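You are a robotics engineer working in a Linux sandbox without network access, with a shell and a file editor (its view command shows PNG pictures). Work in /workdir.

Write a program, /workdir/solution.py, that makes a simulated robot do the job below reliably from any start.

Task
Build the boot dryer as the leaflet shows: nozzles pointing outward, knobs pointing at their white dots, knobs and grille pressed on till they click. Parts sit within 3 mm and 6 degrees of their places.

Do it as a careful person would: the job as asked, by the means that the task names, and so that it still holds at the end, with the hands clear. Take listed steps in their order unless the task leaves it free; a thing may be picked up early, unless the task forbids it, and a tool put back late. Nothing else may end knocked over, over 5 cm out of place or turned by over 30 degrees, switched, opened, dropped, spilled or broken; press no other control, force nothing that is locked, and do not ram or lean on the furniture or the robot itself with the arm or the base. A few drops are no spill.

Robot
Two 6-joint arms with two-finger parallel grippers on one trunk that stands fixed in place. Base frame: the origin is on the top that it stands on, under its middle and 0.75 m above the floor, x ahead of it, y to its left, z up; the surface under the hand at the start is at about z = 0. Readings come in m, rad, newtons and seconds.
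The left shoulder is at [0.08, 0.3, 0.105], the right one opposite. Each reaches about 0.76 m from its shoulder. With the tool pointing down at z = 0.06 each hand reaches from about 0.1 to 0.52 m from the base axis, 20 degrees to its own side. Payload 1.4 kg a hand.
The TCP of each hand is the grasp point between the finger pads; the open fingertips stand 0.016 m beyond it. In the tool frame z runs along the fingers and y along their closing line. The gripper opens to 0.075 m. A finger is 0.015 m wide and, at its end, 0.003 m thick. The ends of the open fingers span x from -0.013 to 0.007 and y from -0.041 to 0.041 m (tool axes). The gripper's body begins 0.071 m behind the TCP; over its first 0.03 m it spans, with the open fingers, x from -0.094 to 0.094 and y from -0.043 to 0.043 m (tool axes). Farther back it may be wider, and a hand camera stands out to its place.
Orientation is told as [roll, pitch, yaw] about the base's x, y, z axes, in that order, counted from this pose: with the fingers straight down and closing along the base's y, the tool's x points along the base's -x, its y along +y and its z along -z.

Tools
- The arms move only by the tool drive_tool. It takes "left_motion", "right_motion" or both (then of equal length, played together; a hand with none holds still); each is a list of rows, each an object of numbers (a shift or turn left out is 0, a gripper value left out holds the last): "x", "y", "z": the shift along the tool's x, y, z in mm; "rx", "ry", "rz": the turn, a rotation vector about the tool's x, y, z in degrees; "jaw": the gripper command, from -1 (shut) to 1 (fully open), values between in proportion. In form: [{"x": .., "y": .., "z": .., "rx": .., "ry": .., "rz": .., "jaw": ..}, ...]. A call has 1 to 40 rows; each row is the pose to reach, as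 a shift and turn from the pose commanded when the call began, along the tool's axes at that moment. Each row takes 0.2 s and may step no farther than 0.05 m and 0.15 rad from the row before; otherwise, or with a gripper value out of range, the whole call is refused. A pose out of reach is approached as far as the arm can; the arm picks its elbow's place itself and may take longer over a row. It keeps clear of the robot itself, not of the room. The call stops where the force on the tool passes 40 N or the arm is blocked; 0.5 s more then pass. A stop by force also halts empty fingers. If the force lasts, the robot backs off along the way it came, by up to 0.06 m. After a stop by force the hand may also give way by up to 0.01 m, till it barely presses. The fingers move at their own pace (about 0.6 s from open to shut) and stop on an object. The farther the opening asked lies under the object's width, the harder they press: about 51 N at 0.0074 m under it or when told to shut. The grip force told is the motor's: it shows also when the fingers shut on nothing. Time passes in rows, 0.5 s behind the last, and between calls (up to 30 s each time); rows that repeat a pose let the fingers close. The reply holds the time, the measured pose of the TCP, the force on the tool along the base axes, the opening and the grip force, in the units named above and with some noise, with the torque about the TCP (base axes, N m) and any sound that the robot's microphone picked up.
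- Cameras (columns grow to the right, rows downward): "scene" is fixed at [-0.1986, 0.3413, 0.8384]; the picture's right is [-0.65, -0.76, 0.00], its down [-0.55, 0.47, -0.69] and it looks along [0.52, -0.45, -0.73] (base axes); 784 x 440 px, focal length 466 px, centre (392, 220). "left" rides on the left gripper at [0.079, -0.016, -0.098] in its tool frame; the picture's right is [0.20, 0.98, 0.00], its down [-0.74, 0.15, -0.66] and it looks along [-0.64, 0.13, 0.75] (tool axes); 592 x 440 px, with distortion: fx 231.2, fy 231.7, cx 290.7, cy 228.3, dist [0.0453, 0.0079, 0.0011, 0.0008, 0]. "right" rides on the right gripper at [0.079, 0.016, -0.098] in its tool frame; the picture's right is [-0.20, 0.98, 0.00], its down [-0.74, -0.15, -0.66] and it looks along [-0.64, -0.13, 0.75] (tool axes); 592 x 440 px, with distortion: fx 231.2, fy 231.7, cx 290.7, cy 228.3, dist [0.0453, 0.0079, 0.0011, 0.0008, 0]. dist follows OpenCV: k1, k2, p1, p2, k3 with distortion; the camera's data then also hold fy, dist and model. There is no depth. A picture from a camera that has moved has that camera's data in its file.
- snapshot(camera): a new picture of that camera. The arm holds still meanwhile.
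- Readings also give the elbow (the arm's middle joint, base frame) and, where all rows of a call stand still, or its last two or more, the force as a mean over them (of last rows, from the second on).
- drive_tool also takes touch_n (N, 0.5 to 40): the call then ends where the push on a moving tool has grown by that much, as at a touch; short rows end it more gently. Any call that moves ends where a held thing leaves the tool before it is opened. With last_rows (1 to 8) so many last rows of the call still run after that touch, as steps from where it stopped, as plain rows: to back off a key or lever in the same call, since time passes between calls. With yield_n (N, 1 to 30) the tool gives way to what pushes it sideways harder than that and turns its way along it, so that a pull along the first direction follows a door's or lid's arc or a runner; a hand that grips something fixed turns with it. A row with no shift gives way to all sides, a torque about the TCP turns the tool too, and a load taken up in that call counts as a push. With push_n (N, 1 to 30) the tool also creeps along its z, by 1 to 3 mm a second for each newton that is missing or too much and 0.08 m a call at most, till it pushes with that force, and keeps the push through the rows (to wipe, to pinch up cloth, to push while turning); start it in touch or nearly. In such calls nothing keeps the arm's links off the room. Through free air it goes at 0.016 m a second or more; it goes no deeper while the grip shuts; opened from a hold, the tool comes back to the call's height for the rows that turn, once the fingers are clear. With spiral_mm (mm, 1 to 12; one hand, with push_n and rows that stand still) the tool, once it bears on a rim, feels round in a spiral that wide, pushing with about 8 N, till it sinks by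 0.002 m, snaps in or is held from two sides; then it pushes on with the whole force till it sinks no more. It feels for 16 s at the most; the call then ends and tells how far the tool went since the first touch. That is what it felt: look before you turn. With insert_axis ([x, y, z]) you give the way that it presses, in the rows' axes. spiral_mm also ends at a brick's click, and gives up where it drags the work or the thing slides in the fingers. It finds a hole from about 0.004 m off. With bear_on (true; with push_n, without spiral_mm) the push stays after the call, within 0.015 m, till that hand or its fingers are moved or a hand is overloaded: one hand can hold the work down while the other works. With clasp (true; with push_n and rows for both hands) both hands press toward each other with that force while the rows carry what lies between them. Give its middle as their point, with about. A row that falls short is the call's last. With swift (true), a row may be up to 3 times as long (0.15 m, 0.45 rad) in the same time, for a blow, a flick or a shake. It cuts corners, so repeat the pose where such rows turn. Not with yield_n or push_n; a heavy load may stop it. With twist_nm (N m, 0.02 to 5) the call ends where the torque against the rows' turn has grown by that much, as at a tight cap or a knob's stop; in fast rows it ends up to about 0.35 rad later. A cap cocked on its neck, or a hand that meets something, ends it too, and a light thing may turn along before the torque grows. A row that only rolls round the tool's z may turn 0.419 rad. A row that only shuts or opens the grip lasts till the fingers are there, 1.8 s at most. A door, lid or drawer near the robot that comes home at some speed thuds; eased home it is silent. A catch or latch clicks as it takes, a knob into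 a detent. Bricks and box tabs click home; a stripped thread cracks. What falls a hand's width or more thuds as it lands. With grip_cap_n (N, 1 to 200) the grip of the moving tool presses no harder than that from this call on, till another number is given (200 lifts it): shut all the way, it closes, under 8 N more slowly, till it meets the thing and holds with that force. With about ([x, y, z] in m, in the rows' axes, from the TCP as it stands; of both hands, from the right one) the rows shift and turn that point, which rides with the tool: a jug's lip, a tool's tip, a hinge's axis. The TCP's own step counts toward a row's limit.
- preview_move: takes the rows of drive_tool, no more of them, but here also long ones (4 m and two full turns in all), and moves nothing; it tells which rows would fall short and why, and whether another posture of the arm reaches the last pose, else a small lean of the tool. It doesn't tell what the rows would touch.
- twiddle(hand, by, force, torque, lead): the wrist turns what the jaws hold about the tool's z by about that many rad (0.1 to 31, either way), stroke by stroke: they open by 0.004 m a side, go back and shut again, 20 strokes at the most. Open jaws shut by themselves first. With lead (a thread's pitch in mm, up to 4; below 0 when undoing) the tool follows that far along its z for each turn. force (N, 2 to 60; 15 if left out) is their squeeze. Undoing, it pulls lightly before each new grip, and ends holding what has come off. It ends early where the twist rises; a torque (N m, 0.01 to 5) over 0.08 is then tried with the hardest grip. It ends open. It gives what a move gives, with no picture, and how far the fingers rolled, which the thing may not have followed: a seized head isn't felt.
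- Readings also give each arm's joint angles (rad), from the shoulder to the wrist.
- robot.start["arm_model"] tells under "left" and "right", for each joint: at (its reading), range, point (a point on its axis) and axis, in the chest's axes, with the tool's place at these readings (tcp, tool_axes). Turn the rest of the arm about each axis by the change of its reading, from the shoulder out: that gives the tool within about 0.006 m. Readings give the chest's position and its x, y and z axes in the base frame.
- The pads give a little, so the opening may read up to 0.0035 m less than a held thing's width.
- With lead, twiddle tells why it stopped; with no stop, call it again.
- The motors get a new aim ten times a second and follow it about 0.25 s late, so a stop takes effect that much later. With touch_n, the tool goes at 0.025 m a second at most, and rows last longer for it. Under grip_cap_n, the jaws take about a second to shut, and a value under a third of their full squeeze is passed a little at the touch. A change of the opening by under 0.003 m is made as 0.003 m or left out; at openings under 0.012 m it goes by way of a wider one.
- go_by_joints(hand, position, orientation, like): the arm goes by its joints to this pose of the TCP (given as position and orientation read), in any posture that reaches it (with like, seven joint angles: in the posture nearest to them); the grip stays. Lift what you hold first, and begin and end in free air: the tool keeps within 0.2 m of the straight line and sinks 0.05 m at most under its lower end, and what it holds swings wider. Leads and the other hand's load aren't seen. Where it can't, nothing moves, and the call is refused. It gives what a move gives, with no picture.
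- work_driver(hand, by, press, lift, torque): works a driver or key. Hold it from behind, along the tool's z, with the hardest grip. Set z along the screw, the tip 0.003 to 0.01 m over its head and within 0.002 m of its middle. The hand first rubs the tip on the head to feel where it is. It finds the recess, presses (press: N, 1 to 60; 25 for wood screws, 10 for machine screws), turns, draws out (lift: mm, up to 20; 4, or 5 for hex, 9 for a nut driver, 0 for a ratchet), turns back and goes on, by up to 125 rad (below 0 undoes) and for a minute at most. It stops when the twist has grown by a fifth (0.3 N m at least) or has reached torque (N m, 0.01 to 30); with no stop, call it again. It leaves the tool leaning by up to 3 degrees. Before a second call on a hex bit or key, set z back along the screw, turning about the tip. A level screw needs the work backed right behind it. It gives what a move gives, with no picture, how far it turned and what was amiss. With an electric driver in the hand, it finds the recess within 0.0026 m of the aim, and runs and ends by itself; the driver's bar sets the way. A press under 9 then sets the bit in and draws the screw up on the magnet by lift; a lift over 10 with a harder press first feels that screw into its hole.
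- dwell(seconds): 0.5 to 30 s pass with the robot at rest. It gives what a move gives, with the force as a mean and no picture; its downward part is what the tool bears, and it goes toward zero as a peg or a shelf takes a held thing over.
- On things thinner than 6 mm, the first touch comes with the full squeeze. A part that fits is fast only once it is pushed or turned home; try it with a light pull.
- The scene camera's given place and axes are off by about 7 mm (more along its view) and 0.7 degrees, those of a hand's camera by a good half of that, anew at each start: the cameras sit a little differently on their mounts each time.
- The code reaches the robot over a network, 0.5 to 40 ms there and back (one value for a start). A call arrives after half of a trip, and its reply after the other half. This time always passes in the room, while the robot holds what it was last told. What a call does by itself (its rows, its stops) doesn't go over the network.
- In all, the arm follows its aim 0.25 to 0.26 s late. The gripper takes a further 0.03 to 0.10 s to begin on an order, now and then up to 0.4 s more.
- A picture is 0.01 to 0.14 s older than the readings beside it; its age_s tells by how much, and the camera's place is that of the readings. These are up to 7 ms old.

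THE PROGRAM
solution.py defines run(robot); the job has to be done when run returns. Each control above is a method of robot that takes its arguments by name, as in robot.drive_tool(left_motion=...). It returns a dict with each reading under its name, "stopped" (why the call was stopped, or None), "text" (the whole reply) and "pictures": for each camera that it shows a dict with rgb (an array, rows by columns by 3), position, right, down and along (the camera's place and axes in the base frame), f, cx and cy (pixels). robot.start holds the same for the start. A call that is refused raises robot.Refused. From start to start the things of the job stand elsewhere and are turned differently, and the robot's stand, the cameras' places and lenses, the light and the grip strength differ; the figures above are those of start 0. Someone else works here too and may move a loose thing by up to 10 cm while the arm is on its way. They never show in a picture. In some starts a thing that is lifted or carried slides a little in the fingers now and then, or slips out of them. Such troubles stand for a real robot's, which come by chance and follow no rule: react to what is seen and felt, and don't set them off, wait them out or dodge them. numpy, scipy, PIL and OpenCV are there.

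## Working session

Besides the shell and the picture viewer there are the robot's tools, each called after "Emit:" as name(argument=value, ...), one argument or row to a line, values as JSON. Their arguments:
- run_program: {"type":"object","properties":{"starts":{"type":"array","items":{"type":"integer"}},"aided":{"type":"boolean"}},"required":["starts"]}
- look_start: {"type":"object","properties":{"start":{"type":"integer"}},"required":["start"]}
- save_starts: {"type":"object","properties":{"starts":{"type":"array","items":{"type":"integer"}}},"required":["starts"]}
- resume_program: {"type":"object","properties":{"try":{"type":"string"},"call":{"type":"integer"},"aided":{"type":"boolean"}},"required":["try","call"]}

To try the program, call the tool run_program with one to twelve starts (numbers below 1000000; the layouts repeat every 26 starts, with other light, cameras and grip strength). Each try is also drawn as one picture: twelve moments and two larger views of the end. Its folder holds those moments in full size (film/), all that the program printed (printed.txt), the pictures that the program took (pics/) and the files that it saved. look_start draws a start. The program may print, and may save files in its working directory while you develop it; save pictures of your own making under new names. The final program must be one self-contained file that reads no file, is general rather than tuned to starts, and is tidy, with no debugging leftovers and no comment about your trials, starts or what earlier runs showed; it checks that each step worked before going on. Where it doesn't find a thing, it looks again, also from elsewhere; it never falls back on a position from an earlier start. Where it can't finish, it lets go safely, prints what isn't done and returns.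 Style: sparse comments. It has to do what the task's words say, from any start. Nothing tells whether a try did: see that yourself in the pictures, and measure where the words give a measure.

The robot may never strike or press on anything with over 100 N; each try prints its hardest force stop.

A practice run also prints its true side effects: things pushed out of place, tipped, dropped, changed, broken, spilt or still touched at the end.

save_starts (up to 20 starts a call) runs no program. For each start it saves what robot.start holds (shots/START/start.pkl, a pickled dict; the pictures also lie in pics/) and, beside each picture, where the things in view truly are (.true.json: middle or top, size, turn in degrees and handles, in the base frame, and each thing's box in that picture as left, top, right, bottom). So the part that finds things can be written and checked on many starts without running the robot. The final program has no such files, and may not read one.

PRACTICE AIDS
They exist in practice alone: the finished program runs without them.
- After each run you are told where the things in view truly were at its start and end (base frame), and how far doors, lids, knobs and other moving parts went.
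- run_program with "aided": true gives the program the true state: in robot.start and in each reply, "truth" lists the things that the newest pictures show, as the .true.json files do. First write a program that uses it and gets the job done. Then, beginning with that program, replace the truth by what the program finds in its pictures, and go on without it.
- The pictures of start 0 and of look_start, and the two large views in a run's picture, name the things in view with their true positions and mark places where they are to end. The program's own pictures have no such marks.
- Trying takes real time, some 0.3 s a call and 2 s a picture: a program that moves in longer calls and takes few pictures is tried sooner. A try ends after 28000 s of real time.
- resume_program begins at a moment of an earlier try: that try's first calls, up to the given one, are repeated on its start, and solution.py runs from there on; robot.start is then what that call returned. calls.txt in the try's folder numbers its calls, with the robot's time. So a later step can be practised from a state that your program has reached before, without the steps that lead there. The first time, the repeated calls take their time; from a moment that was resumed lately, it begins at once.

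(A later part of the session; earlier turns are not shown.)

```bash
cd /workdir; ls; ls src dev; wc -l src/*.py
```

```text
build.py
d1
dev
pics
runs
shots
solution.py
src
start0
v
dev:
__pycache__
ba.py
ba2.py
core.py
debug.py
exp1.py
kin.py
load.py
mont.py
ov.py
shapes.py
t1.py
t10.py
t11.py
t12.py
t13.py
t14.py
t2.py
t3.py
t4.py
t5.py
t6.py
t7.py
vis.py
x.py
zoom.py

src:
00_head.py
10_shapes.py
20_vision.py
30_calibration.py
40_arm.py
50_space.py
60_parts.py
65_scene.py
70_finding.py
80_survey.py
90_builder.py
  168 src/00_head.py
  278 src/10_shapes.py
  217 src/20_vision.py
  117 src/30_calibration.py
  144 src/40_arm.py
   88 src/50_space.py
  101 src/60_parts.py
  188 src/65_scene.py
  127 src/70_finding.py
  243 src/80_survey.py
  276 src/90_builder.py
 1947 total
```

```bash
cd /workdir; cat src/00_head.py src/10_shapes.py
```

```text
"""Builds the boot dryer from its loose parts.

The hand cameras calibrate the arms on the dryer's base. Each part is then found, gripped, measured
in the fingers, lined up over its place, pushed home and checked by fitting its shape to the pictures.
Lengths are in metres, angles in radians, poses are 4 x 4 matrices in the robot's base frame.
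"""
import copy
import itertools
from dataclasses import dataclass
from functools import cached_property
from types import SimpleNamespace

import cv2
import numpy as np
from scipy.sparse.csgraph import dijkstra
from scipy.spatial import ConvexHull
from scipy.spatial.transform import Rotation

MM = 0.001
DEG = np.pi / 180
X, Y, Z = np.eye(3)


class Failed(Exception):
    pass


# ---------------------------------------------------------------- geometry

def norm(v):
    return np.linalg.norm(v, axis=-1)


def unit(v):
    return v / np.maximum(norm(v), 1e-12)[..., None]


def wrap(angle, period=2 * np.pi):
    return (angle + period / 2) % period - period / 2


def shift(p):
    p = np.asarray(p, float)
    T = np.tile(np.eye(4), p.shape[:-1] + (1, 1))
    T[..., :3, 3] = p
    return T


def turn(axis, angle):
    angle = np.asarray(angle, float)
    T = np.tile(np.eye(4), angle.shape + (1, 1))
    i, j = (axis + 1) % 3, (axis + 2) % 3
    T[..., i, i] = T[..., j, j] = np.cos(angle)
    T[..., j, i] = np.sin(angle)
    T[..., i, j] = -np.sin(angle)
    return T


def standing(x, y, yaw=0.0, z=0.0):
    return shift([x, y, z]) @ turn(2, yaw)


def inv(T):
    out = np.zeros_like(T)
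    out[..., :3, :3] = np.swapaxes(T[..., :3, :3], -1, -2)
    out[..., :3, 3] = -np.einsum('...ji,...j->...i', T[..., :3, :3], T[..., :3, 3])
    out[..., 3, 3] = 1
    return out


def apply(T, points):
    return points @ np.swapaxes(T[..., :3, :3], -1, -2) + T[..., None, :3, 3]


def from_twist(x):
    T = shift(x[:3])
    T[:3, :3] = Rotation.from_rotvec(x[3:]).as_matrix()
    return T


def to_twist(T):
    return np.r_[T[:3, 3], Rotation.from_matrix(T[:3, :3]).as_rotvec()]


def adjoint(T):
    R = T[:3, :3]
    return np.block([[R, np.cross(T[:3, 3], R.T).T], [np.zeros((3, 3)), R]])


def heading(T):
    return np.arctan2(T[..., 1, 0], T[..., 0, 0])


def lean(T):
    return np.arccos(np.clip(T[..., 2, 2], -1, 1))


def circle(n):
    a = (np.arange(n) + 0.5) * 2 * np.pi / n
    return np.c_[np.cos(a), np.sin(a), np.zeros(n)]


def grid(*axes):
    return np.stack(np.meshgrid(*axes, indexing='ij'), -1)


def between(a, b, n):
    return np.linspace(a, b, 2 * n + 1)[1::2]


# ---------------------------------------------------------------- arm kinematics

DOWN = np.diag([-1.0, 1, -1, 1])
SHOULDER = {'left': shift([0.06, 0.3, 0.105]), 'right': shift([0.06, -0.3, 0.105])}
JOINT_AXES = (2, 1, 1, 1, 0, 2)
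LINKS = shift([[0, 0, 0], [0.02, 0, 0], [0, 0, 0.264], [-0.06, 0, 0.245], [0, 0, 0.074], [0, 0, 0]])
FLANGE = shift([0.044, 0, 0.1663])
Q_MIN = np.array([-2.55, -1.53, 0.04, -1.535, -1.535, -2.055])
Q_MAX = np.array([2.55, 2.05, 3.05, 1.535, 1.535, 2.055])
MOUNT = {
    hand: from_twist(np.r_[0.0786, 0.0162 * side, -0.0975, Rotation.from_matrix(
        [[-0.2029 * side, -0.7384, -0.6431], [0.9792, -0.1531 * side, -0.1332 * side],
         [0, -0.6567, 0.7542]]).as_rotvec()])
    for hand, side in (('left', -1), ('right', 1))}


def chain(root, q):
    """Frames of the six joints and of the tool, for one posture or many."""
    frames, T = [], root
    for k, axis in enumerate(JOINT_AXES):
        T = T @ LINKS[k] @ turn(axis, q[..., k])
        frames.append(T)
    return frames + [T @ FLANGE]


def joint_twists(back, frames):
    """Per radian of each joint, the twist of the frame whose inverse is back."""
    return np.array([adjoint(back @ T)[:, 3 + axis] for T, axis in zip(frames, JOINT_AXES)]).T


def solve_joints(root, tool):
    """The elbow-up posture for a tool pose; NaN where it is out of reach."""
    wrist = inv(root) @ tool @ inv(FLANGE)
    x, y, z = np.moveaxis(wrist[..., :3, 3], -1, 0)
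    swing = np.arctan2(y, x)
    M = turn(2, -swing) @ wrist
    tip = np.arcsin(np.clip(-M[..., 1, 2], -1, 1))
    pitch = (np.arctan2(M[..., 0, 2], M[..., 2, 2]) + 0.5) % (2 * np.pi) - 0.5
    roll = heading(inv(turn(1, pitch) @ turn(0, tip)) @ M)
    r = np.hypot(x, y) - 0.02 - 0.074 * np.sin(pitch)
    h = z - 0.074 * np.cos(pitch)
    a, b = 0.264, np.hypot(0.06, 0.245)
    c = (r * r + h * h - a * a - b * b) / (2 * a * b)
    bend = np.arccos(np.where(np.abs(c) < 1, c, np.nan))
    lift = np.arctan2(r, h) - np.arctan2(b * np.sin(bend), a + b * np.cos(bend))
    elbow = bend + np.arctan2(0.06, 0.245)
    return np.stack([swing, lift, elbow, pitch - lift - elbow, tip, roll], -1)


def joint_room(q):
    """Least distance from a joint limit or from a stretched elbow."""
    room = np.minimum(np.minimum(q - Q_MIN, Q_MAX - q).min(-1), (q[..., 2] - 0.5) / 3)
    return np.nan_to_num(room, nan=-1.0)


def pointing(position, yaw, tilt):
    """A tool pose whose fingers lean by tilt from straight down toward the heading yaw."""
    return shift(position) @ turn(2, yaw) @ turn(1, -np.asarray(tilt)) @ DOWN


# ---------------------------------------------------------------- shapes

def slab(low, high, corner=0.0):
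    """A block: its pose, its half sizes and the radius of its four upright corners."""
    return shift(np.add(low, high) / 2), np.subtract(high, low) / 2, corner


def post(a, b, radius):
    T = shift(np.add(a, b) / 2)
    T[:3, :3] = Rotation.align_vectors([np.subtract(b, a)], [Z])[0].as_matrix()
    return T, np.array([radius, radius, norm(np.subtract(b, a)) / 2]), radius


def distance(blocks, points, reach=0.08):
    """Signed distance from each point to the nearest block, at most reach."""
    flat = points.reshape(-1, 3).T.astype(np.float32)
    out = np.full(flat.shape[1], reach)
    for T, half, corner in blocks if flat.size else ():
        size = np.abs(T[:3, :3]) @ half + reach
        near = np.flatnonzero((np.abs(flat - T[:3, 3:].astype(np.float32)) < size[:, None]).all(0))
        if len(near):
            x, y, z = np.abs(T[:3, :3].T @ (flat[:, near] - T[:3, 3:])) - (half - [corner, corner, 0])[:, None]
            side = np.hypot(x.clip(0), y.clip(0)) + np.maximum(x, y).clip(None, 0) - corner
            gap = np.hypot(side.clip(0), z.clip(0)) + np.maximum(side, z).clip(None, 0)
            out[near] = np.minimum(out[near], gap)
    return out.reshape(points.shape[:-1])


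class Shape:
    """A thing's edges, its curved outlines, the convex solids that hide things and the blocks that bound it.

    Built in millimetres. A line's sign is +1 where its outer side is the brighter one, -1 where it is
    the darker one and 0 where either may be; it shows only from the side that `face` points to.
    """

    def __init__(self):
        self.lines, self.sweeps, self.solids, self.blocks = [], [], [], []

    def line(self, points, tangent, outward, sign=0, face=(0, 0, 0)):
        def each(v):
            return np.broadcast_to(np.asarray(v, float), points.shape)
        self.lines.append((points * MM, unit(each(tangent)), each(outward), np.full(len(points), sign), each(face)))

    def segment(self, a, b, outward, n, sign=0, face=(0, 0, 0)):
        self.line(between(a, b, n), np.subtract(b, a), outward, sign, face)

    def ring(self, r, z, n, sign=0, side=0, at=(0, 0)):
        """A circle on a top face (side 0), or only its near (+1) or far (-1) half."""
        u = circle(n)
        self.line(u * r + [*at, z], np.cross(Z, u), u, sign, side * u if side else Z)

    def sweep(self, centres, axes, radii, slopes):
        self.sweeps.append((centres * MM, axes, radii * MM, slopes))

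    def solid(self, corners):
        corners = np.asarray(corners, float) * MM
        self.solids.append((corners, np.unique(ConvexHull(corners).equations.round(7), axis=0)))

    def rod(self, r, z0, z1, n, at=(0, 0), r1=None):
        r1 = r1 or r
        self.sweep(between([*at, z0], [*at, z1], n), np.tile(Z, (n, 1)), between(r, r1, n),
                   np.full(n, (r1 - r) / (z1 - z0)))
        self.solid(np.r_[circle(16) * r + [*at, z0], circle(16) * r1 + [*at, z1]])
        self.blocks.append(post(np.array([*at, z0]) * MM, np.array([*at, z1]) * MM, r * MM))

    def can(self, r, top, height, n, m, r1=None):
        self.rod(r, 0, height, n, r1=r1)
        self.ring(top, height, m, side=-1)
        self.ring(r, 0, m, side=1)

    def box(self, hx, hy, z0, z1, n):
        for k in (1, -1):
            for z, low in ((z1, 0), (z0, 1)):
                out = 1 - 2 * low
                self.segment((-0.85 * hx, k * hy, z), (0.85 * hx, k * hy, z), (0, k, out), n, 0, (0, k * low, 0))
                self.segment((k * hx, -0.7 * hy, z), (k * hx, 0.7 * hy, z), (k, 0, out), 3, 0, (k * low, 0, 0))
            for j in (1, -1):
                self.segment((k * hx, j * hy, z0 + 2), (k * hx, j * hy, z1 - 2), (k, j, 0), int(z1 - z0) // 4)
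        self.solid(list(itertools.product((hx, -hx), (hy, -hy), (z0, z1))))
        self.blocks.append(slab(np.array([-hx, -hy, z0]) * MM, np.array([hx, hy, z1]) * MM))

    def finish(self):
        self.lines = [np.concatenate(column) for column in zip(*self.lines)]
        self.sweeps = [np.concatenate(column) for column in zip(*self.sweeps)]
        self.corners = np.concatenate([corners for corners, _ in self.solids])
        self.middle = (self.corners.min(0) + self.corners.max(0)) / 2
        return self

    def blocks_at(self, pose):
        return [(pose @ T, half, corner) for T, half, corner in self.blocks]

    def probes(self, scale=1.0, grow=0.0):
        """Points all over the shape's blocks, shrunk or grown."""
        ring = np.r_[circle(8), [0 * Z]]
        return np.concatenate([apply(T, ((ring if corner else np.sign(ring)) + k * Z) * (half * scale + grow))
                               for T, half, corner in self.blocks
                               for k in np.linspace(-1, 1, 2 + int(half[2] / 0.015))])

    def edges(self, eye):
        """Edge points as seen from eye, their normals across the line of sight, signs and visibility."""
        points, tangent, outward, sign, face = self.lines
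        ray = unit(points - eye)
        normal = np.cross(ray, tangent)
        shown = ((face * ray).sum(1) <= 0) & (norm(normal) > 0.12)
        normal = unit(normal) * np.where((normal * outward).sum(1) < 0, -1, 1)[:, None]
        if self.sweeps:
            centres, axes, radii, slopes = self.sweeps
            along = ((eye - centres) * axes).sum(1)
            across = eye - centres - along[:, None] * axes
            c = ((radii + slopes * along) / np.maximum(norm(across), 1e-6)).clip(-1, 1)[:, None]
            for k in (1, -1):
                u = c * unit(across) + k * np.sqrt(1 - c * c) * np.cross(axes, unit(across))
                points = np.r_[points, centres + radii[:, None] * u]
                normal = np.r_[normal, unit(u - slopes[:, None] * axes)]
                shown = np.r_[shown, np.abs(c[:, 0]) < 0.97]
                sign = np.r_[sign, 0 * radii]
        return points, normal, sign, shown

    def hides(self, eye, points, grow=-0.7 * MM):
        hidden = np.zeros(len(points), bool)
        for _, planes in self.solids:
            rate = (points - eye) @ planes[:, :3].T
            t = -(planes[:, :3] @ eye + planes[:, 3] - grow) / np.where(np.abs(rate) < 1e-12, 1e-12, rate)
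            hidden |= np.where(rate < 0, t, 0).max(1) < np.where(rate < 0, 1, t).min(1).clip(None, 1)
        return hidden


DECK, SPIGOT_TOP = 49.8, 84
SPIGOTS = [(68.2, 85.2), (68.2, -85.2), (-68, 85.2), (-68, -85.2)]
WELL_X, SLOT_X, HEAT_X, TIMER_X = 30, 97, -37.7, -91.9


def dryer_shape():
    s = Shape()
    hx, hy, corner = 120, 135, 22.3
    for z, inset, side in ((DECK - 0.4, 0.4, -1), (DECK - 1.4, 0.2, 1), (4.1, 0, 1)):
        for k, u in enumerate(np.split(circle(24), 4)):
            centre = [(hx - corner) * (1, -1, -1, 1)[k], (hy - corner) * (1, 1, -1, -1)[k], z]
            s.line(u * (corner - inset) + centre, np.cross(Z, u), u, 0, side * u)
        for k in (1, -1):
            x, y = k * (hx - inset), k * (hy - inset)
            s.segment((x, corner - hy, z), (x, hy - corner, z), k * X, 30, 0, side * k * X)
            s.segment((corner - hx, y, z), (hx - corner, y, z), k * Y, 26, 0, side * k * Y)
    rim = circle(16) * corner + np.sign(circle(16)) * [hx - corner, hy - corner, 0]
    s.solid(np.r_[rim + 4.1 * Z, rim + (DECK - 0.4) * Z])
    s.blocks.append(slab(np.array([-hx, -hy, 0]) * MM, np.array([hx, hy, DECK]) * MM, corner * MM))
    s.blocks.append(post(WELL_X * MM * X, np.array([WELL_X, 0, 56]) * MM, 27 * MM))
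    for x, y in SPIGOTS:
        s.rod(15.35, DECK, SPIGOT_TOP - 1.5, 8, (x, y))
        s.ring(15.35, DECK, 24, side=1, at=(x, y))
        s.ring(11.66, SPIGOT_TOP, 24, 1, at=(x, y))
        for a, b in itertools.product((X, -X), (Y, -Y)):
            for out, run in ((a, b), (b, a)):
                start = np.array([x, y, SPIGOT_TOP]) + 1.43 * out
                s.segment(start + 3 * run, start + 10 * run, out, 2, -1, Z)
    s.ring(23.62, 56.15, 48, 1, at=(WELL_X, 0))
    s.ring(27.15, DECK, 40, side=1, at=(WELL_X, 0))
    for k in (1, -1):
        s.segment((SLOT_X + k * 7.05, -18, DECK), (SLOT_X + k * 7.05, 18, DECK), k * X, 10, 1, Z)
        s.segment((SLOT_X - 5, k * 20.6, DECK), (SLOT_X + 5, k * 20.6, DECK), k * Y, 4, 1, Z)
    for x in (HEAT_X, TIMER_X):
        s.ring(3.04, DECK, 16, -1, at=(x, 23))
        s.ring(2.6, 57, 8, -1, at=(x, 0))
    return s.finish()


def tube_shape(shoulder, height, spigot=15.5, rim=18.4, top=14.2, vent=11.4):
    s = Shape()
    s.can(19, rim, shoulder, int(shoulder // 4.5), 40)
    s.ring(rim, shoulder, 40, side=1)
    s.rod(spigot, shoulder, height - 1.5, 5)
    s.ring(top, height, 32, side=-1)
    s.ring(vent, height, 24, 1)
    return s.finish()


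def cup_shape(wall=12.5, top=30, inner=27.7, hub=20.3, hole=15.8):
    s = Shape()
    s.can(30, top, wall, 4, 56)
    s.ring(inner, wall, 48, 1)
    s.ring(hub, 14, 40, -1)
    s.ring(hole, 14, 40, 1)
    s.solid(np.r_[circle(16) * hub, circle(16) * hub + 14 * Z])
    return s.finish()


def grille_shape(r=29.8, top=29.2, first=24.2, pitch=5.55, width=2.5):
    s = Shape()
    s.can(r, top, 22, 6, 56)
    for k in range(3):
        s.ring(first - k * pitch, 22, 24, 1)
        s.ring(first - k * pitch - width, 22, 24, -1)
    return s.finish()


def filter_shape(r=23.3, top=23.5, disc=12.5, green=20.6, hx=15.7, hy=3.0):
    s = Shape()
    s.can(r, top, disc, 3, 48)
    s.ring(green, disc, 40, 1)
    s.box(hx, hy, disc, 28, 8)
    return s.finish()


def cedar_shape(hx=19.8, hy=6.8, height=44.6):
    s = Shape()
    s.box(hx, hy, 0, height, 12)
    return s.finish()


def knob_shape(r=16.9, r1=16.2, top=15, height=17.9, start=1.6, end=15.3, half=1.75):
    s = Shape()
    s.can(r, top, height, 6, 32, r1)
    for k in (1, -1):
        s.segment((start + 1, k * half, height), (end - 1, k * half, height), k * Y, 8, -1, Z)
    s.segment((start, -0.5, height), (start, 0.5, height), -X, 1, -1, Z)
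    return s.finish()


def nozzle_shape(collar, x1, z1, x2, z2, r0, r1, r2, mouth=0):
    s = Shape()
    s.rod(19, 0, collar, 6)
    s.ring(19, 0, 40, side=1)
    a, b, c = np.array([[0, 0, collar], [x1, 0, z1], [x2, 0, z2]])
    taper = np.polyfit([0, 0.5, 1], [r0, r1, r2], 2)

    def stations(t):
        k = t[:, None]
        speed = 2 * (1 - k) * (b - a) + 2 * k * (c - b)
        return ((1 - k) ** 2 * a + 2 * k * (1 - k) * b + k * k * c, unit(speed), np.polyval(taper, t),
                np.polyval(np.polyder(taper), t) / norm(speed))

    s.sweep(*stations(between(0, 1, 18)))
    centres, axes, radii, _ = stations(np.linspace(0, 1, 5))
    spokes = [circle(16) @ [np.cross(Y, axis), Y, axis] for axis in axes]
    rings = [centre + r * u for centre, r, u in zip(centres, radii, spokes)]
    for k in range(4):
        s.solid(np.r_[rings[k], rings[k + 1]])
        s.blocks.append(post(centres[k] * MM, centres[k + 1] * MM, radii[k:k + 2].mean() * MM))
    out, tangent = spokes[-1], np.cross(axes[-1], spokes[-1])
    s.line(rings[-1], tangent, out + axes[-1])
    if mouth:
        s.line(centres[-1] + mouth * out, tangent, out, 1, axes[-1])
    return s.finish()


def leaflet_shape(half=206, length=295, tip=28 * DEG):
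    s = Shape()
    top = length * np.array([np.sin(tip), 0, np.cos(tip)])
    s.segment(-half * Y, half * Y, -top, 40)
    s.segment(top - half * Y, top + half * Y, top, 20)
    for k in (1, -1):
        s.segment(k * half * Y, top + k * half * Y, k * Y, 25)
    s.solid([a + k * half * Y for a in (0 * top, top, top * [1, 0, 0]) for k in (1, -1)])
    T, size, corner = slab(np.array([0, -half, 0]) * MM, np.array([20, half, length]) * MM)
    s.blocks.append((turn(1, tip) @ T, size, corner))
    return s.finish()


def finger_shape(side):
    """One finger in the tool frame with the jaws shut; side is the sign of its y."""
    s = Shape()
    tip = [(6, 0, 16), (2, 0, 16), (6, 3, 16), (2, 3, 16)]
    knee = [(6, 0, 3), (-10, 0, 6), (6, 5, 3), (-10, 5, 6)]
    root = [(10, 3, -60), (-68, 3, -48), (10, 24, -58), (-68, 24, -48)]
    plate = [(10, 3, -70), (-68, 3, -70), (10, 24, -70), (-68, 24, -70)]
    for lower, upper in ((tip, knee), (knee, root), (root, plate)):
        s.solid(np.array(lower + upper) * [1, side, 1])
    s.segment((6, 0, 0), (6, 0, 1), X, 1)
    return s.finish()


DRYER = dryer_shape()
LEAFLET = leaflet_shape()
FINGERS = {side: finger_shape(side) for side in (1, -1)}
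PALM = Shape()
PALM.solid(list(itertools.product((13, -94), (55, -55), (-69, -110))))
```

```bash
cd /workdir; cat src/20_vision.py src/30_calibration.py src/40_arm.py
```

```text
# ---------------------------------------------------------------- pictures

# Log ratios of red and of blue to green, and log green, all relative to the table's wood; then their spreads.
COLOURS = {'wood': [(0, 0, -0.1), (0.035, 0.045, 0.35)],
           'black': [(-0.15, 0.27, -0.95), (0.06, 0.07, 0.35)],
           'white': [(-0.17, 0.27, 0.15), (0.045, 0.05, 0.3)],
           'blue': [(-0.5, 0.68, -0.75), (0.17, 0.13, 0.4)],
           'green': [(-0.62, -0.05, -0.3), (0.16, 0.1, 0.3)],
           'orange': [(0.54, -0.46, -0.47), (0.08, 0.22, 0.35)],
           'brown': [(0.25, -0.06, -0.54), (0.05, 0.045, 0.3)],
           'red': [(0.8, 0.19, -0.85), (0.2, 0.08, 0.4)]}
LABEL = {name: k for k, name in enumerate([*COLOURS, 'other', 'unseen'])}


class View:
    """A picture with its lens: `image` has heightened colours, `free` marks usable pixels, `pose` is calibrated."""

    def __init__(self, camera, picture):
        self.camera = camera
        self.rgb = picture['rgb']
        self.plain = cv2.GaussianBlur(self.rgb.astype(np.float32), (0, 0), 0.7)
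        self.image = 2.5 * self.plain - 1.5 * self.plain.mean(2, keepdims=True)
        self.focal = np.array([picture['f'], picture.get('fy', picture['f'])])
        self.centre = np.array([picture['cx'], picture['cy']]) - 0.5
        self.dist = np.array(picture.get('dist', np.zeros(5)), float)
        self.read = shift(picture['position'])
        axes = np.array([picture['right'], picture['down'], picture['along']]).T
        self.read[:3, :3] = Rotation.from_matrix(axes).as_matrix()
        self.pose = self.read
        self.free = np.ones(self.rgb.shape[:2], np.uint8)

    @cached_property
    def labels(self):
        """The colour that each pixel has."""
        red, green, blue = np.moveaxis(np.log(self.plain + 6), 2, 0)
        tone = np.array([red - green, blue - green, green])
        wood = (np.abs(tone[0] - 0.25) < 0.15) & (np.abs(tone[1] + 0.45) < 0.25)
        tone -= np.median(tone[:, wood], 1)[:, None, None] if wood.any() else 0
        cost = [sum(((layer - m) / s) ** 2 + 2 * np.log(s) for layer, m, s in zip(tone, mean, spread))
                for mean, spread in COLOURS.values()]
        labels = np.argmin(cost + [np.zeros_like(red)], 0).astype(np.uint8)
        return np.where(self.free, labels, LABEL['unseen']).astype(np.uint8)

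    def lookup(self, image, points, outside):
        """The values of an image at points in the room."""
        seen = apply(inv(self.pose), points)
        u, v = np.moveaxis(np.rint(self.pixels(seen)).astype(int), -1, 0)
        h, w = image.shape
        inside = (seen[..., 2] > 0.02) & (u >= 0) & (u < w) & (v >= 0) & (v < h)
        return np.where(inside, image[v.clip(0, h - 1), u.clip(0, w - 1)], outside)

    def pixels(self, points):
        depth = np.maximum(points[..., 2], 1e-3)
        x, y = (points[..., 0] / depth).clip(-3, 3), (points[..., 1] / depth).clip(-3, 3)
        k1, k2, p1, p2, k3 = self.dist
        r2 = x * x + y * y
        k = 1 + r2 * (k1 + r2 * (k2 + r2 * k3))
        return np.stack([x * k + 2 * p1 * x * y + p2 * (r2 + 2 * x * x),
                         y * k + p1 * (r2 + 2 * y * y) + 2 * p2 * x * y], -1) * self.focal + self.centre

    def usable(self, uv):
        h, w = self.free.shape
        u, v = np.moveaxis(np.rint(uv).astype(int), -1, 0)
        return (u > 2) & (u < w - 3) & (v > 3) & (v < h - 3) & (self.free[v.clip(0, h - 1), u.clip(0, w - 1)] > 0)

    def on_screen(self, points, normals):
        """Pixels of edge points, their normals in the picture, and pixels per metre along these."""
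        uv = self.pixels(points)
        tangent = unit(self.pixels(points + 1e-4 * np.cross(normals, unit(points))) - uv)
        across = np.c_[tangent[:, 1], -tangent[:, 0]]
        scale = ((self.pixels(points + 1e-4 * normals) - uv) * across).sum(1) / 1e-4
        return uv, across * np.sign(scale)[:, None], np.abs(scale)

    def paint(self, canvas, shape, T, value):
        """Fills the outline of a shape at pose T in the camera's frame."""
        for corners, _ in shape.solids:
            points = apply(T, corners)
            if points[:, 2].min() > 0.005:
                hull = cv2.convexHull(np.rint(self.pixels(points) * 8).astype(np.int32))
                cv2.fillConvexPoly(canvas, hull, value, shift=3)


def sample(image, uv):
    uv = uv.astype(np.float32)
    return cv2.remap(image, uv[..., 0], uv[..., 1], cv2.INTER_LINEAR, borderMode=cv2.BORDER_REPLICATE)


def find_steps(view, uv, across, sign, reach):
    """Offset and strength of the likeliest colour step along each short line."""
    if not len(uv):
        return np.zeros(0), np.zeros(0)
    k = np.arange(-reach - 1.5, reach + 1.6, 0.5)
    line = uv[:, None] + k[:, None] * across[:, None]
    beside = np.c_[-across[:, 1], across[:, 0]][:, None]
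    profile = sum(sample(view.image, line + j * beside) for j in (-1, 0, 1)) / 3
    step, k = profile[:, 4:] - profile[:, :-4], k[2:-2]
    size = np.where(sign[:, None] == 0, np.sqrt((step ** 2).mean(2)), np.maximum(step.mean(2) * sign[:, None], 0))
    mid = size[:, 1:-1]
    score = ((mid >= size[:, :-2]) & (mid > size[:, 2:])) * mid / (mid + 12) * np.exp(-0.5 * (k[1:-1] / reach) ** 2)
    best = score.argmax(1) + 1
    a, b, c = (size[np.arange(len(best)), best + j] for j in (-1, 0, 1))
    return k[best] + 0.25 * (a - c) / np.minimum(a - 2 * b + c, -1e-6), np.where(score.max(1) > 0, b, 0)


def visible_edges(view, shape, T, blockers=()):
    eye = inv(T)[:3, 3]
    points, normals, sign, shown = shape.edges(eye)
    seen = apply(T, points)
    keep = np.flatnonzero(shown & (seen[:, 2] > 0.03) & view.usable(view.pixels(seen)))
    keep = keep[~shape.hides(eye, points[keep])]
    for other, pose in blockers:
        back = inv(pose)
        keep = keep[~other.hides(back[:3, 3], apply(back, seen[keep]), 1 * MM)]
    return seen[keep], normals[keep] @ T[:3, :3].T, sign[keep], keep


class Edges:
    """A shape's edges at pose T in the camera's frame, matched to the picture within reach pixels.

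    A small twist x of the shape in the camera's frame should make `rows @ x` equal `offset`.
    """

    def __init__(self, view, shape, T, reach, blockers=()):
        points, normals, sign, self.index = visible_edges(view, shape, T, blockers)
        self.uv, across, scale = view.on_screen(points, normals)
        self.offset, strength = find_steps(view, self.uv, across, sign, reach)
        self.weight = (strength > 3) * strength ** 2 / (strength ** 2 + 100)
        self.rows = np.c_[normals, np.cross(points, normals)] * scale[:, None]
        self.hits = (self.weight * np.exp(-0.5 * (self.offset / 0.8) ** 2)).sum()
        self.share = self.hits / (len(self.offset) + 5)


@dataclass
class Fit:
    pose: np.ndarray
    information: np.ndarray
    hits: float
    share: float
    count: int


def fit(shape, pose, spread, sights, reaches=(6, 4, 3, 2, 2)):
    """Refines a pose on the edges in one or more pictures.

    spread is the covariance of a twist in the shape's own frame. Each sight is a view, the transform from
    the pose's frame to its camera, and the (shape, pose in that camera) pairs that may be in the way.
    """
    prior, total = np.linalg.inv(spread), np.zeros(6)
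    for reach in reaches:
        found = [Edges(view, shape, T @ pose, reach, blockers) for view, T, blockers in sights]
        rows = np.concatenate([e.rows @ adjoint(T @ pose) for e, (_, T, _) in zip(found, sights)])
        offset = np.concatenate([e.offset for e in found])
        weight = np.concatenate([e.weight for e in found])
        x = np.zeros(6)
        for scale in reach / np.array([1.5, 2.5, 3.5, 4]):
            w = weight / (1 + ((offset - rows @ x) / scale) ** 2) ** 2 / max(scale, 1) ** 2
            information = rows.T @ (rows * w[:, None])
            x = np.linalg.solve(information + prior, rows.T @ (w * offset) - prior @ total)
        pose, total = pose @ from_twist(x), total + x
    found = [Edges(view, shape, T @ pose, 2, blockers) for view, T, blockers in sights]
    hits, count = sum(e.hits for e in found), sum(len(e.offset) for e in found)
    return Fit(pose, information, hits, hits / (count + 5), count)


def edge_maps(view):
    """How well each pixel matches an edge of each of 16 directions: signed ones first, then either sign."""
    if not hasattr(view, 'maps'):
        smooth = cv2.GaussianBlur(np.log(view.image.mean(2) + 20), (0, 0), 1.2)
        gx, gy = cv2.Sobel(smooth, cv2.CV_32F, 1, 0) / 8, cv2.Sobel(smooth, cv2.CV_32F, 0, 1) / 8
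        size = np.hypot(gx, gy) + 1e-6
        gain = size / (size + 0.02) * (view.free > 0)
        maps = []
        for a in np.arange(16) * np.pi / 8:
            match = np.maximum((gx * np.cos(a) + gy * np.sin(a)) / size, 0) ** 6 * gain
            maps.append(cv2.GaussianBlur(cv2.dilate(match.astype(np.float32), np.ones((3, 3))), (0, 0), 1.5))
        maps = np.pad((255 * np.array(maps)).astype(np.uint8), ((0, 0), (1, 1), (1, 1)))
        view.maps = np.r_[maps, np.maximum(maps, np.roll(maps, 8, 0))]
    return view.maps


def best_guesses(view, shape, T, twists, count, blockers=()):
    """Of many small twists of a shape at pose T in the camera's frame, those that fit best and differ."""
    points, normals, sign, _ = visible_edges(view, shape, T, blockers)
    if len(points) < 8:
        return twists[:1]
    some = slice(None, None, 1 + len(points) // 200)
    points, normals, sign = points[some], normals[some], sign[some]
    across = view.on_screen(points, normals)[1]
    layer = np.rint(np.arctan2(across[:, 1], across[:, 0]) * 8 / np.pi + 8 * (sign < 0)).astype(int) % 16
    moves = shift(twists[:, :3])
    moves[:, :3, :3] = Rotation.from_rotvec(twists[:, 3:]).as_matrix()
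    uv = view.pixels(apply(T @ moves @ inv(T), points))
    u, v = np.moveaxis(np.rint(uv).astype(int) + 1, -1, 0)
    maps = edge_maps(view)
    score = maps[layer + 16 * (sign == 0), v.clip(0, maps.shape[1] - 1), u.clip(0, maps.shape[2] - 1)].mean(1)
    chosen = []
    for _ in range(count):
        chosen.append(score.argmax())
        score[norm(uv[:, ::8] - uv[chosen[-1], ::8]).mean(1) < 5] = -1
    return twists[chosen]


def search_fit(shape, view, T, spread, rng, blockers=()):
    """Fits a shape near pose T in the camera's frame, from several starts where that pose is unsure."""
    starts, reaches = [T], [(5, 3, 2, 2)]
    if np.sqrt(spread.diagonal()[:3].max()) * view.focal[0] / norm(T[:3, 3]) > 2:
        twists = rng.multivariate_normal(np.zeros(6), 1.5 * spread, 4000)
        starts += [T @ from_twist(x) for x in best_guesses(view, shape, T, twists, 5, blockers)]
        reaches = [(8, 6, 4, 3, 2, 2), (4, 3, 2, 2)]
    return max((fit(shape, start, 4 * spread, [(view, np.eye(4), blockers)], reach)
                for start in starts for reach in reaches), key=lambda found: found.hits)


def spread_of(position, tilt, yaw):
    return np.diag(np.r_[np.broadcast_to(position, 3), tilt, tilt, yaw] ** 2)


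# ---------------------------------------------------------------- calibration

class Calibration:
    """The dryer's place and all that the readings get wrong, estimated from pictures of the dryer.

    The state holds the dryer's x, y and yaw, the scene camera's error and, for each arm, the error of its
    foot, its joint offsets, the error of its camera's mount, its joints' sag and their backlash.
    """

    ARM = np.r_[[0.025] * 3, [0.01] * 3, [0.04] * 6, [0.004] * 3, [0.006] * 3,
                0, 0.002, 0.003, 0.01, 0.015, 0, [0.002] * 6] + 1e-6
    START = {'scene': 3, 'left': 9, 'right': 39}
    JITTER = spread_of(0.3 * MM, 0.0015, 0.0015)

    def __init__(self):
        self.x = np.r_[0.3, np.zeros(68)]
        self.cov = np.diag(np.r_[0.1, 0.2, 0.3, [0.007] * 3, [0.01] * 3, self.ARM, self.ARM] ** 2)
        for hand, root in SHOULDER.items():
            self.trust(hand, solve_joints(root, pointing(root[:3, 3] + [0.35, 0, 0.02], 0, 0)), 0.003)
        self.prior = self.x.copy(), self.cov.copy()
        self.samples = []

    def trust(self, hand, q, error):
        """Takes the fingertips' read position at a posture to be right within an error."""
        *frames, tool = chain(SHOULDER[hand], q)
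        back, J = inv(tool), np.zeros((3, len(self.x)))
        J[:, self.START[hand]:][:, :12] = np.c_[adjoint(back @ SHOULDER[hand]), joint_twists(back, frames)][:3]
        self.cov -= self.cov @ J.T @ np.linalg.solve(J @ self.cov @ J.T + error ** 2 * np.eye(3), J @ self.cov)

    @property
    def dryer(self):
        return standing(*self.x[:3])

    def terms(self, hand):
        return self.x[self.START[hand]:][:30].reshape(5, 6)

    def root(self, hand):
        return SHOULDER[hand] @ from_twist(self.terms(hand)[0])

    def mount(self, hand):
        return from_twist(self.terms(hand)[2]) @ MOUNT[hand]

    @staticmethod
    def load(q):
        """Roughly the torque that the arm's weight puts on each joint."""
        upper, fore = q[..., 1], q[..., 1] + q[..., 2]
        hand = fore + q[..., 3]
        wrist = 0.8 * np.sin(hand) + 1.6 * np.sin(hand) * np.cos(q[..., 4])
        elbow = wrist + 5 * np.sin(fore - 0.24)
        none = np.zeros_like(upper)
        return np.stack([none, elbow + 8.4 * np.sin(upper), elbow, wrist, -1.6 * np.cos(hand) * np.sin(q[..., 4]),
                         none], -1)

    def frames(self, hand, q, way=0):
        _, offset, _, sag, lash = self.terms(hand)
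        return chain(self.root(hand), q + offset + sag * self.load(q) + lash * way)

    def tool(self, hand, q, way=0):
        return self.frames(hand, q, way)[-1]

    def joints(self, hand, tool):
        """The readings at which the tool truly has this pose."""
        _, offset, _, sag, _ = self.terms(hand)
        q = solve_joints(self.root(hand), tool) - offset
        return q - sag * self.load(q)

    def camera(self, view):
        """The camera's pose, and the twists of the world in it per unit of each state."""
        J = np.zeros((6, len(self.x)))
        k = self.START[view.camera]
        if view.camera == 'scene':
            J[:, k:k + 6] = -np.eye(6)
            return view.read @ from_twist(self.x[k:k + 6]), J
        frames = self.frames(view.camera, view.q, view.way)
        pose = frames[-1] @ self.mount(view.camera)
        back = inv(pose)
        axes = joint_twists(back, frames)
        J[:, k:k + 30] = -np.hstack([adjoint(back @ self.root(view.camera)), axes, adjoint(back @ frames[-1]),
                                     axes * self.load(view.q), axes * view.way])
        return pose, J

    def expect(self, view, pose, on_dryer=False):
        """A thing's pose in the camera, the derivative of its twist by the state, and the arm's jitter."""
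        camera, J = self.camera(view)
        T = inv(camera) @ pose
        J = adjoint(inv(T)) @ J
        if on_dryer:
            J[:, :3] = adjoint(inv(pose) @ shift(self.dryer[:3, 3]))[:, [0, 1, 5]]
        A = adjoint(inv(T) @ shift(0.12 * Z))
        return T, J, A @ self.JITTER @ A.T

    def doubt(self, hand, q):
        """How unsure the dryer's pose would be in a picture from this posture."""
        _, J, jitter = self.expect(SimpleNamespace(camera=hand, q=q, way=0), self.dryer, True)
        return np.linalg.slogdet(J @ self.cov @ J.T + jitter)[1]

    def add(self, view, measured, information):
        """Takes in the dryer's pose as fitted in a camera's frame."""
        self.samples.append((view, measured, information))
        mean, cov = self.prior
        for _ in range(2):
            A = np.linalg.inv(cov)
            b = A @ (mean - self.x)
            for view, measured, information in self.samples:
                T, J, jitter = self.expect(view, self.dryer, True)
                W = information @ np.linalg.inv(np.eye(6) + jitter @ information)
                A, b = A + J.T @ W @ J, b + J.T @ W @ to_twist(inv(T) @ measured)
            self.cov = np.linalg.inv(A)
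            self.x = self.x + self.cov @ b

    def loosen(self, distance):
        """Allows for the dryer having slid by about this much."""
        self.cov = self.cov.copy()
        self.cov[:3, :3] += np.diag([1, 1, 25]) * distance ** 2
        self.prior, self.samples = (self.x.copy(), self.cov.copy()), []


# ---------------------------------------------------------------- motion

OPEN = 0.075
STIFFNESS = np.array([80, 80, 80, 10, 10, 10])
FRICTION = np.array([7, 15, 14, 17, 12, 12]) * 0.001


class Arm:
    """Drives one arm along joint paths, leading each joint by its friction."""

    def __init__(self, robot, hand, calibration):
        self.robot, self.hand, self.calibration = robot, hand, calibration
        self.way = np.zeros(6)
        self.q = None
        self.take(robot.start)
        self.aim, self.adrift = self.read, True

    def take(self, reply):
        self.reply = reply
        self.read = shift(reply[self.hand + '_position'])
        self.read[:3, :3] = Rotation.from_euler('xyz', reply[self.hand + '_orientation']).as_matrix() @ DOWN[:3, :3]
        q = solve_joints(SHOULDER[self.hand], self.read)
        if self.q is not None:
            self.way = np.clip(self.way + (q - self.q) / 0.003, -1, 1)
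        self.q = q
        self.gap = reply[self.hand + '_finger_gap']

    @property
    def tool(self):
        return self.calibration.tool(self.hand, self.q, self.way)

    @property
    def lead(self):
        """How far each joint's command is ahead of its reading."""
        return solve_joints(SHOULDER[self.hand], self.aim) - self.q

    def joints(self, tool):
        return self.calibration.joints(self.hand, tool)

    def rows(self, poses, gap=None):
        rows = []
        for pose in poses:
            x = to_twist(inv(self.aim) @ pose) / np.repeat([MM, DEG], 3)
            rows.append(dict(zip(('x', 'y', 'z', 'rx', 'ry', 'rz'), x.tolist())))
            if gap is not None:
                rows[-1]['jaw'] = float(np.clip(2 * gap / OPEN - 1, -1, 1))
        return {self.hand + '_motion': rows}

    def drive(self, poses, gap=None, **options):
        """Plays commanded poses; returns why the arm stopped early, if it did."""
        for k in range(0, len(poses), 40):
            part = poses[k:k + 40]
            self.take(self.robot.drive_tool(**self.rows(part, gap), **options))
            self.aim = part[-1]
            if self.reply['stopped'] or 'push_n' in options:
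                self.aim, self.adrift = self.read, True
                return self.reply['stopped']
        return None

    def anchor(self):
        """Makes the commanded pose known again, with the hand in free air."""
        pose = chain(SHOULDER[self.hand], np.clip(self.q, Q_MIN + 0.01, Q_MAX - 0.01))[-1]
        angles = Rotation.from_matrix((pose @ DOWN)[:3, :3]).as_euler('xyz')
        self.take(self.robot.go_by_joints(hand=self.hand, position=pose[:3, 3].tolist(), orientation=angles.tolist()))
        self.aim, self.adrift = pose, False

    def command(self, path, step, gap=None, **options):
        """Runs the commanded joints through the postures of path, step metres a row."""
        path = np.clip(path, Q_MIN + 0.004, Q_MAX - 0.004)
        fine = densify(np.r_[[self.q + self.lead], path], 0.01)
        tools = chain(SHOULDER[self.hand], fine)[-1]
        turns = np.arccos(np.clip((np.einsum('nij,nij->n', tools[1:, :3, :3], tools[:-1, :3, :3]) - 1) / 2, -1, 1))
        cost = np.maximum(norm(np.diff(tools[:, :3, 3], axis=0)) / step, turns / min(0.135, 6 * step))
        cost = np.r_[0, np.cumsum(cost + 1e-9)]
        ease = [0.3, 0.65] if cost[-1] > 4 else []
        steps = np.r_[ease, np.ones(max(1, int(np.ceil(cost[-1] - 2 * sum(ease))))), ease[::-1]]
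        marks = np.r_[np.cumsum(steps) / steps.sum(), 1] * cost[-1]
        rows = np.stack([np.interp(marks, cost, column) for column in fine.T], -1)
        return self.drive(chain(SHOULDER[self.hand], rows)[-1], gap, **options)

    def follow(self, path, step=0.035, gap=None, **options):
        """Moves the joints themselves along path."""
        path = densify(np.r_[[self.q], path], 0.02)
        moves = np.diff(path, axis=0)
        moving = np.abs(path - path[0]).max(0) > 0.0012
        lead = FRICTION * np.clip(moves / (0.05 * np.abs(moves).max(1, keepdims=True) + 1e-9), -1, 1) * moving
        return self.command(np.r_[[path[0] + lead[0]], path[1:] + lead], step, gap, **options)

    def line_to(self, tool, step=0.012, **options):
        """Moves the tool straight to a pose."""
        path = self.joints(straight(self.tool, tool))
        if np.isnan(path).any():
            raise Failed('a pose is out of reach')
        return self.follow(path[1:], step, **options)

    def miss(self, tool, point):
        """The way from a point that rides with the tool to where that pose would put it."""
        return (apply(tool, point[None]) - apply(self.tool, point[None]))[0]

    def settle(self, tool, point, within, tries=5):
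        """Steps till the point misses by no more than a distance, or by twice that in height."""
        for _ in range(tries):
            askew = norm(to_twist(inv(tool) @ self.tool)[3:])
            if norm(self.miss(tool, point) * [1, 1, 0.5]) < within and askew < DEG:
                return True
            error = self.joints(tool) - self.joints(self.tool)
            way = np.sign(error) * (np.abs(error) > 0.0008)
            keep = (way == 0) | (way * self.lead > 0.6 * FRICTION)
            lead = np.where(keep, self.lead, 0.9 * way * FRICTION).clip(-2 * FRICTION, 2 * FRICTION)
            if np.isnan(error).any() or self.command([self.q + error * np.abs(way) + lead], 0.015):
                break
        return False

    def press(self, point, force):
        """Bears straight down with a point that rides with the tool, then lets up; tells what was heard."""
        *frames, tool = self.calibration.frames(self.hand, self.q)
        at = shift(apply(tool, point[None])[0])
        torque = -force * joint_twists(inv(at), frames)[2]
        lead = torque / STIFFNESS + FRICTION * np.clip(torque / 0.2 / STIFFNESS / FRICTION, -1, 1)
        self.command([self.q + lead], 0.006)
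        heard = self.reply['text']
        self.command([self.q], 0.012)
        return heard + self.reply['text']

    def reaches(self, tools):
        """Whether the robot would let the hand go through these poses."""
        poses = chain(SHOULDER[self.hand], self.joints(np.array(tools)))[-1]
        return np.isfinite(poses).all() and 'fall short' not in self.robot.preview_move(**self.rows(poses))['text']

    def jaws(self, gap):
        self.drive([self.aim] * 2, gap)


def densify(path, step):
    pieces = [np.linspace(a, b, int(np.abs(b - a).max() / step) + 2)[1:] for a, b in zip(path, path[1:])]
    return np.concatenate([path[:1]] + pieces)


def straight(a, b, step=0.008):
    x = to_twist(inv(a) @ b)
    n = int(max(norm(x[:3]) / step, norm(x[3:]) / (6 * step))) + 2
    return np.array([a @ from_twist(x * k) for k in np.linspace(0, 1, n)])
```

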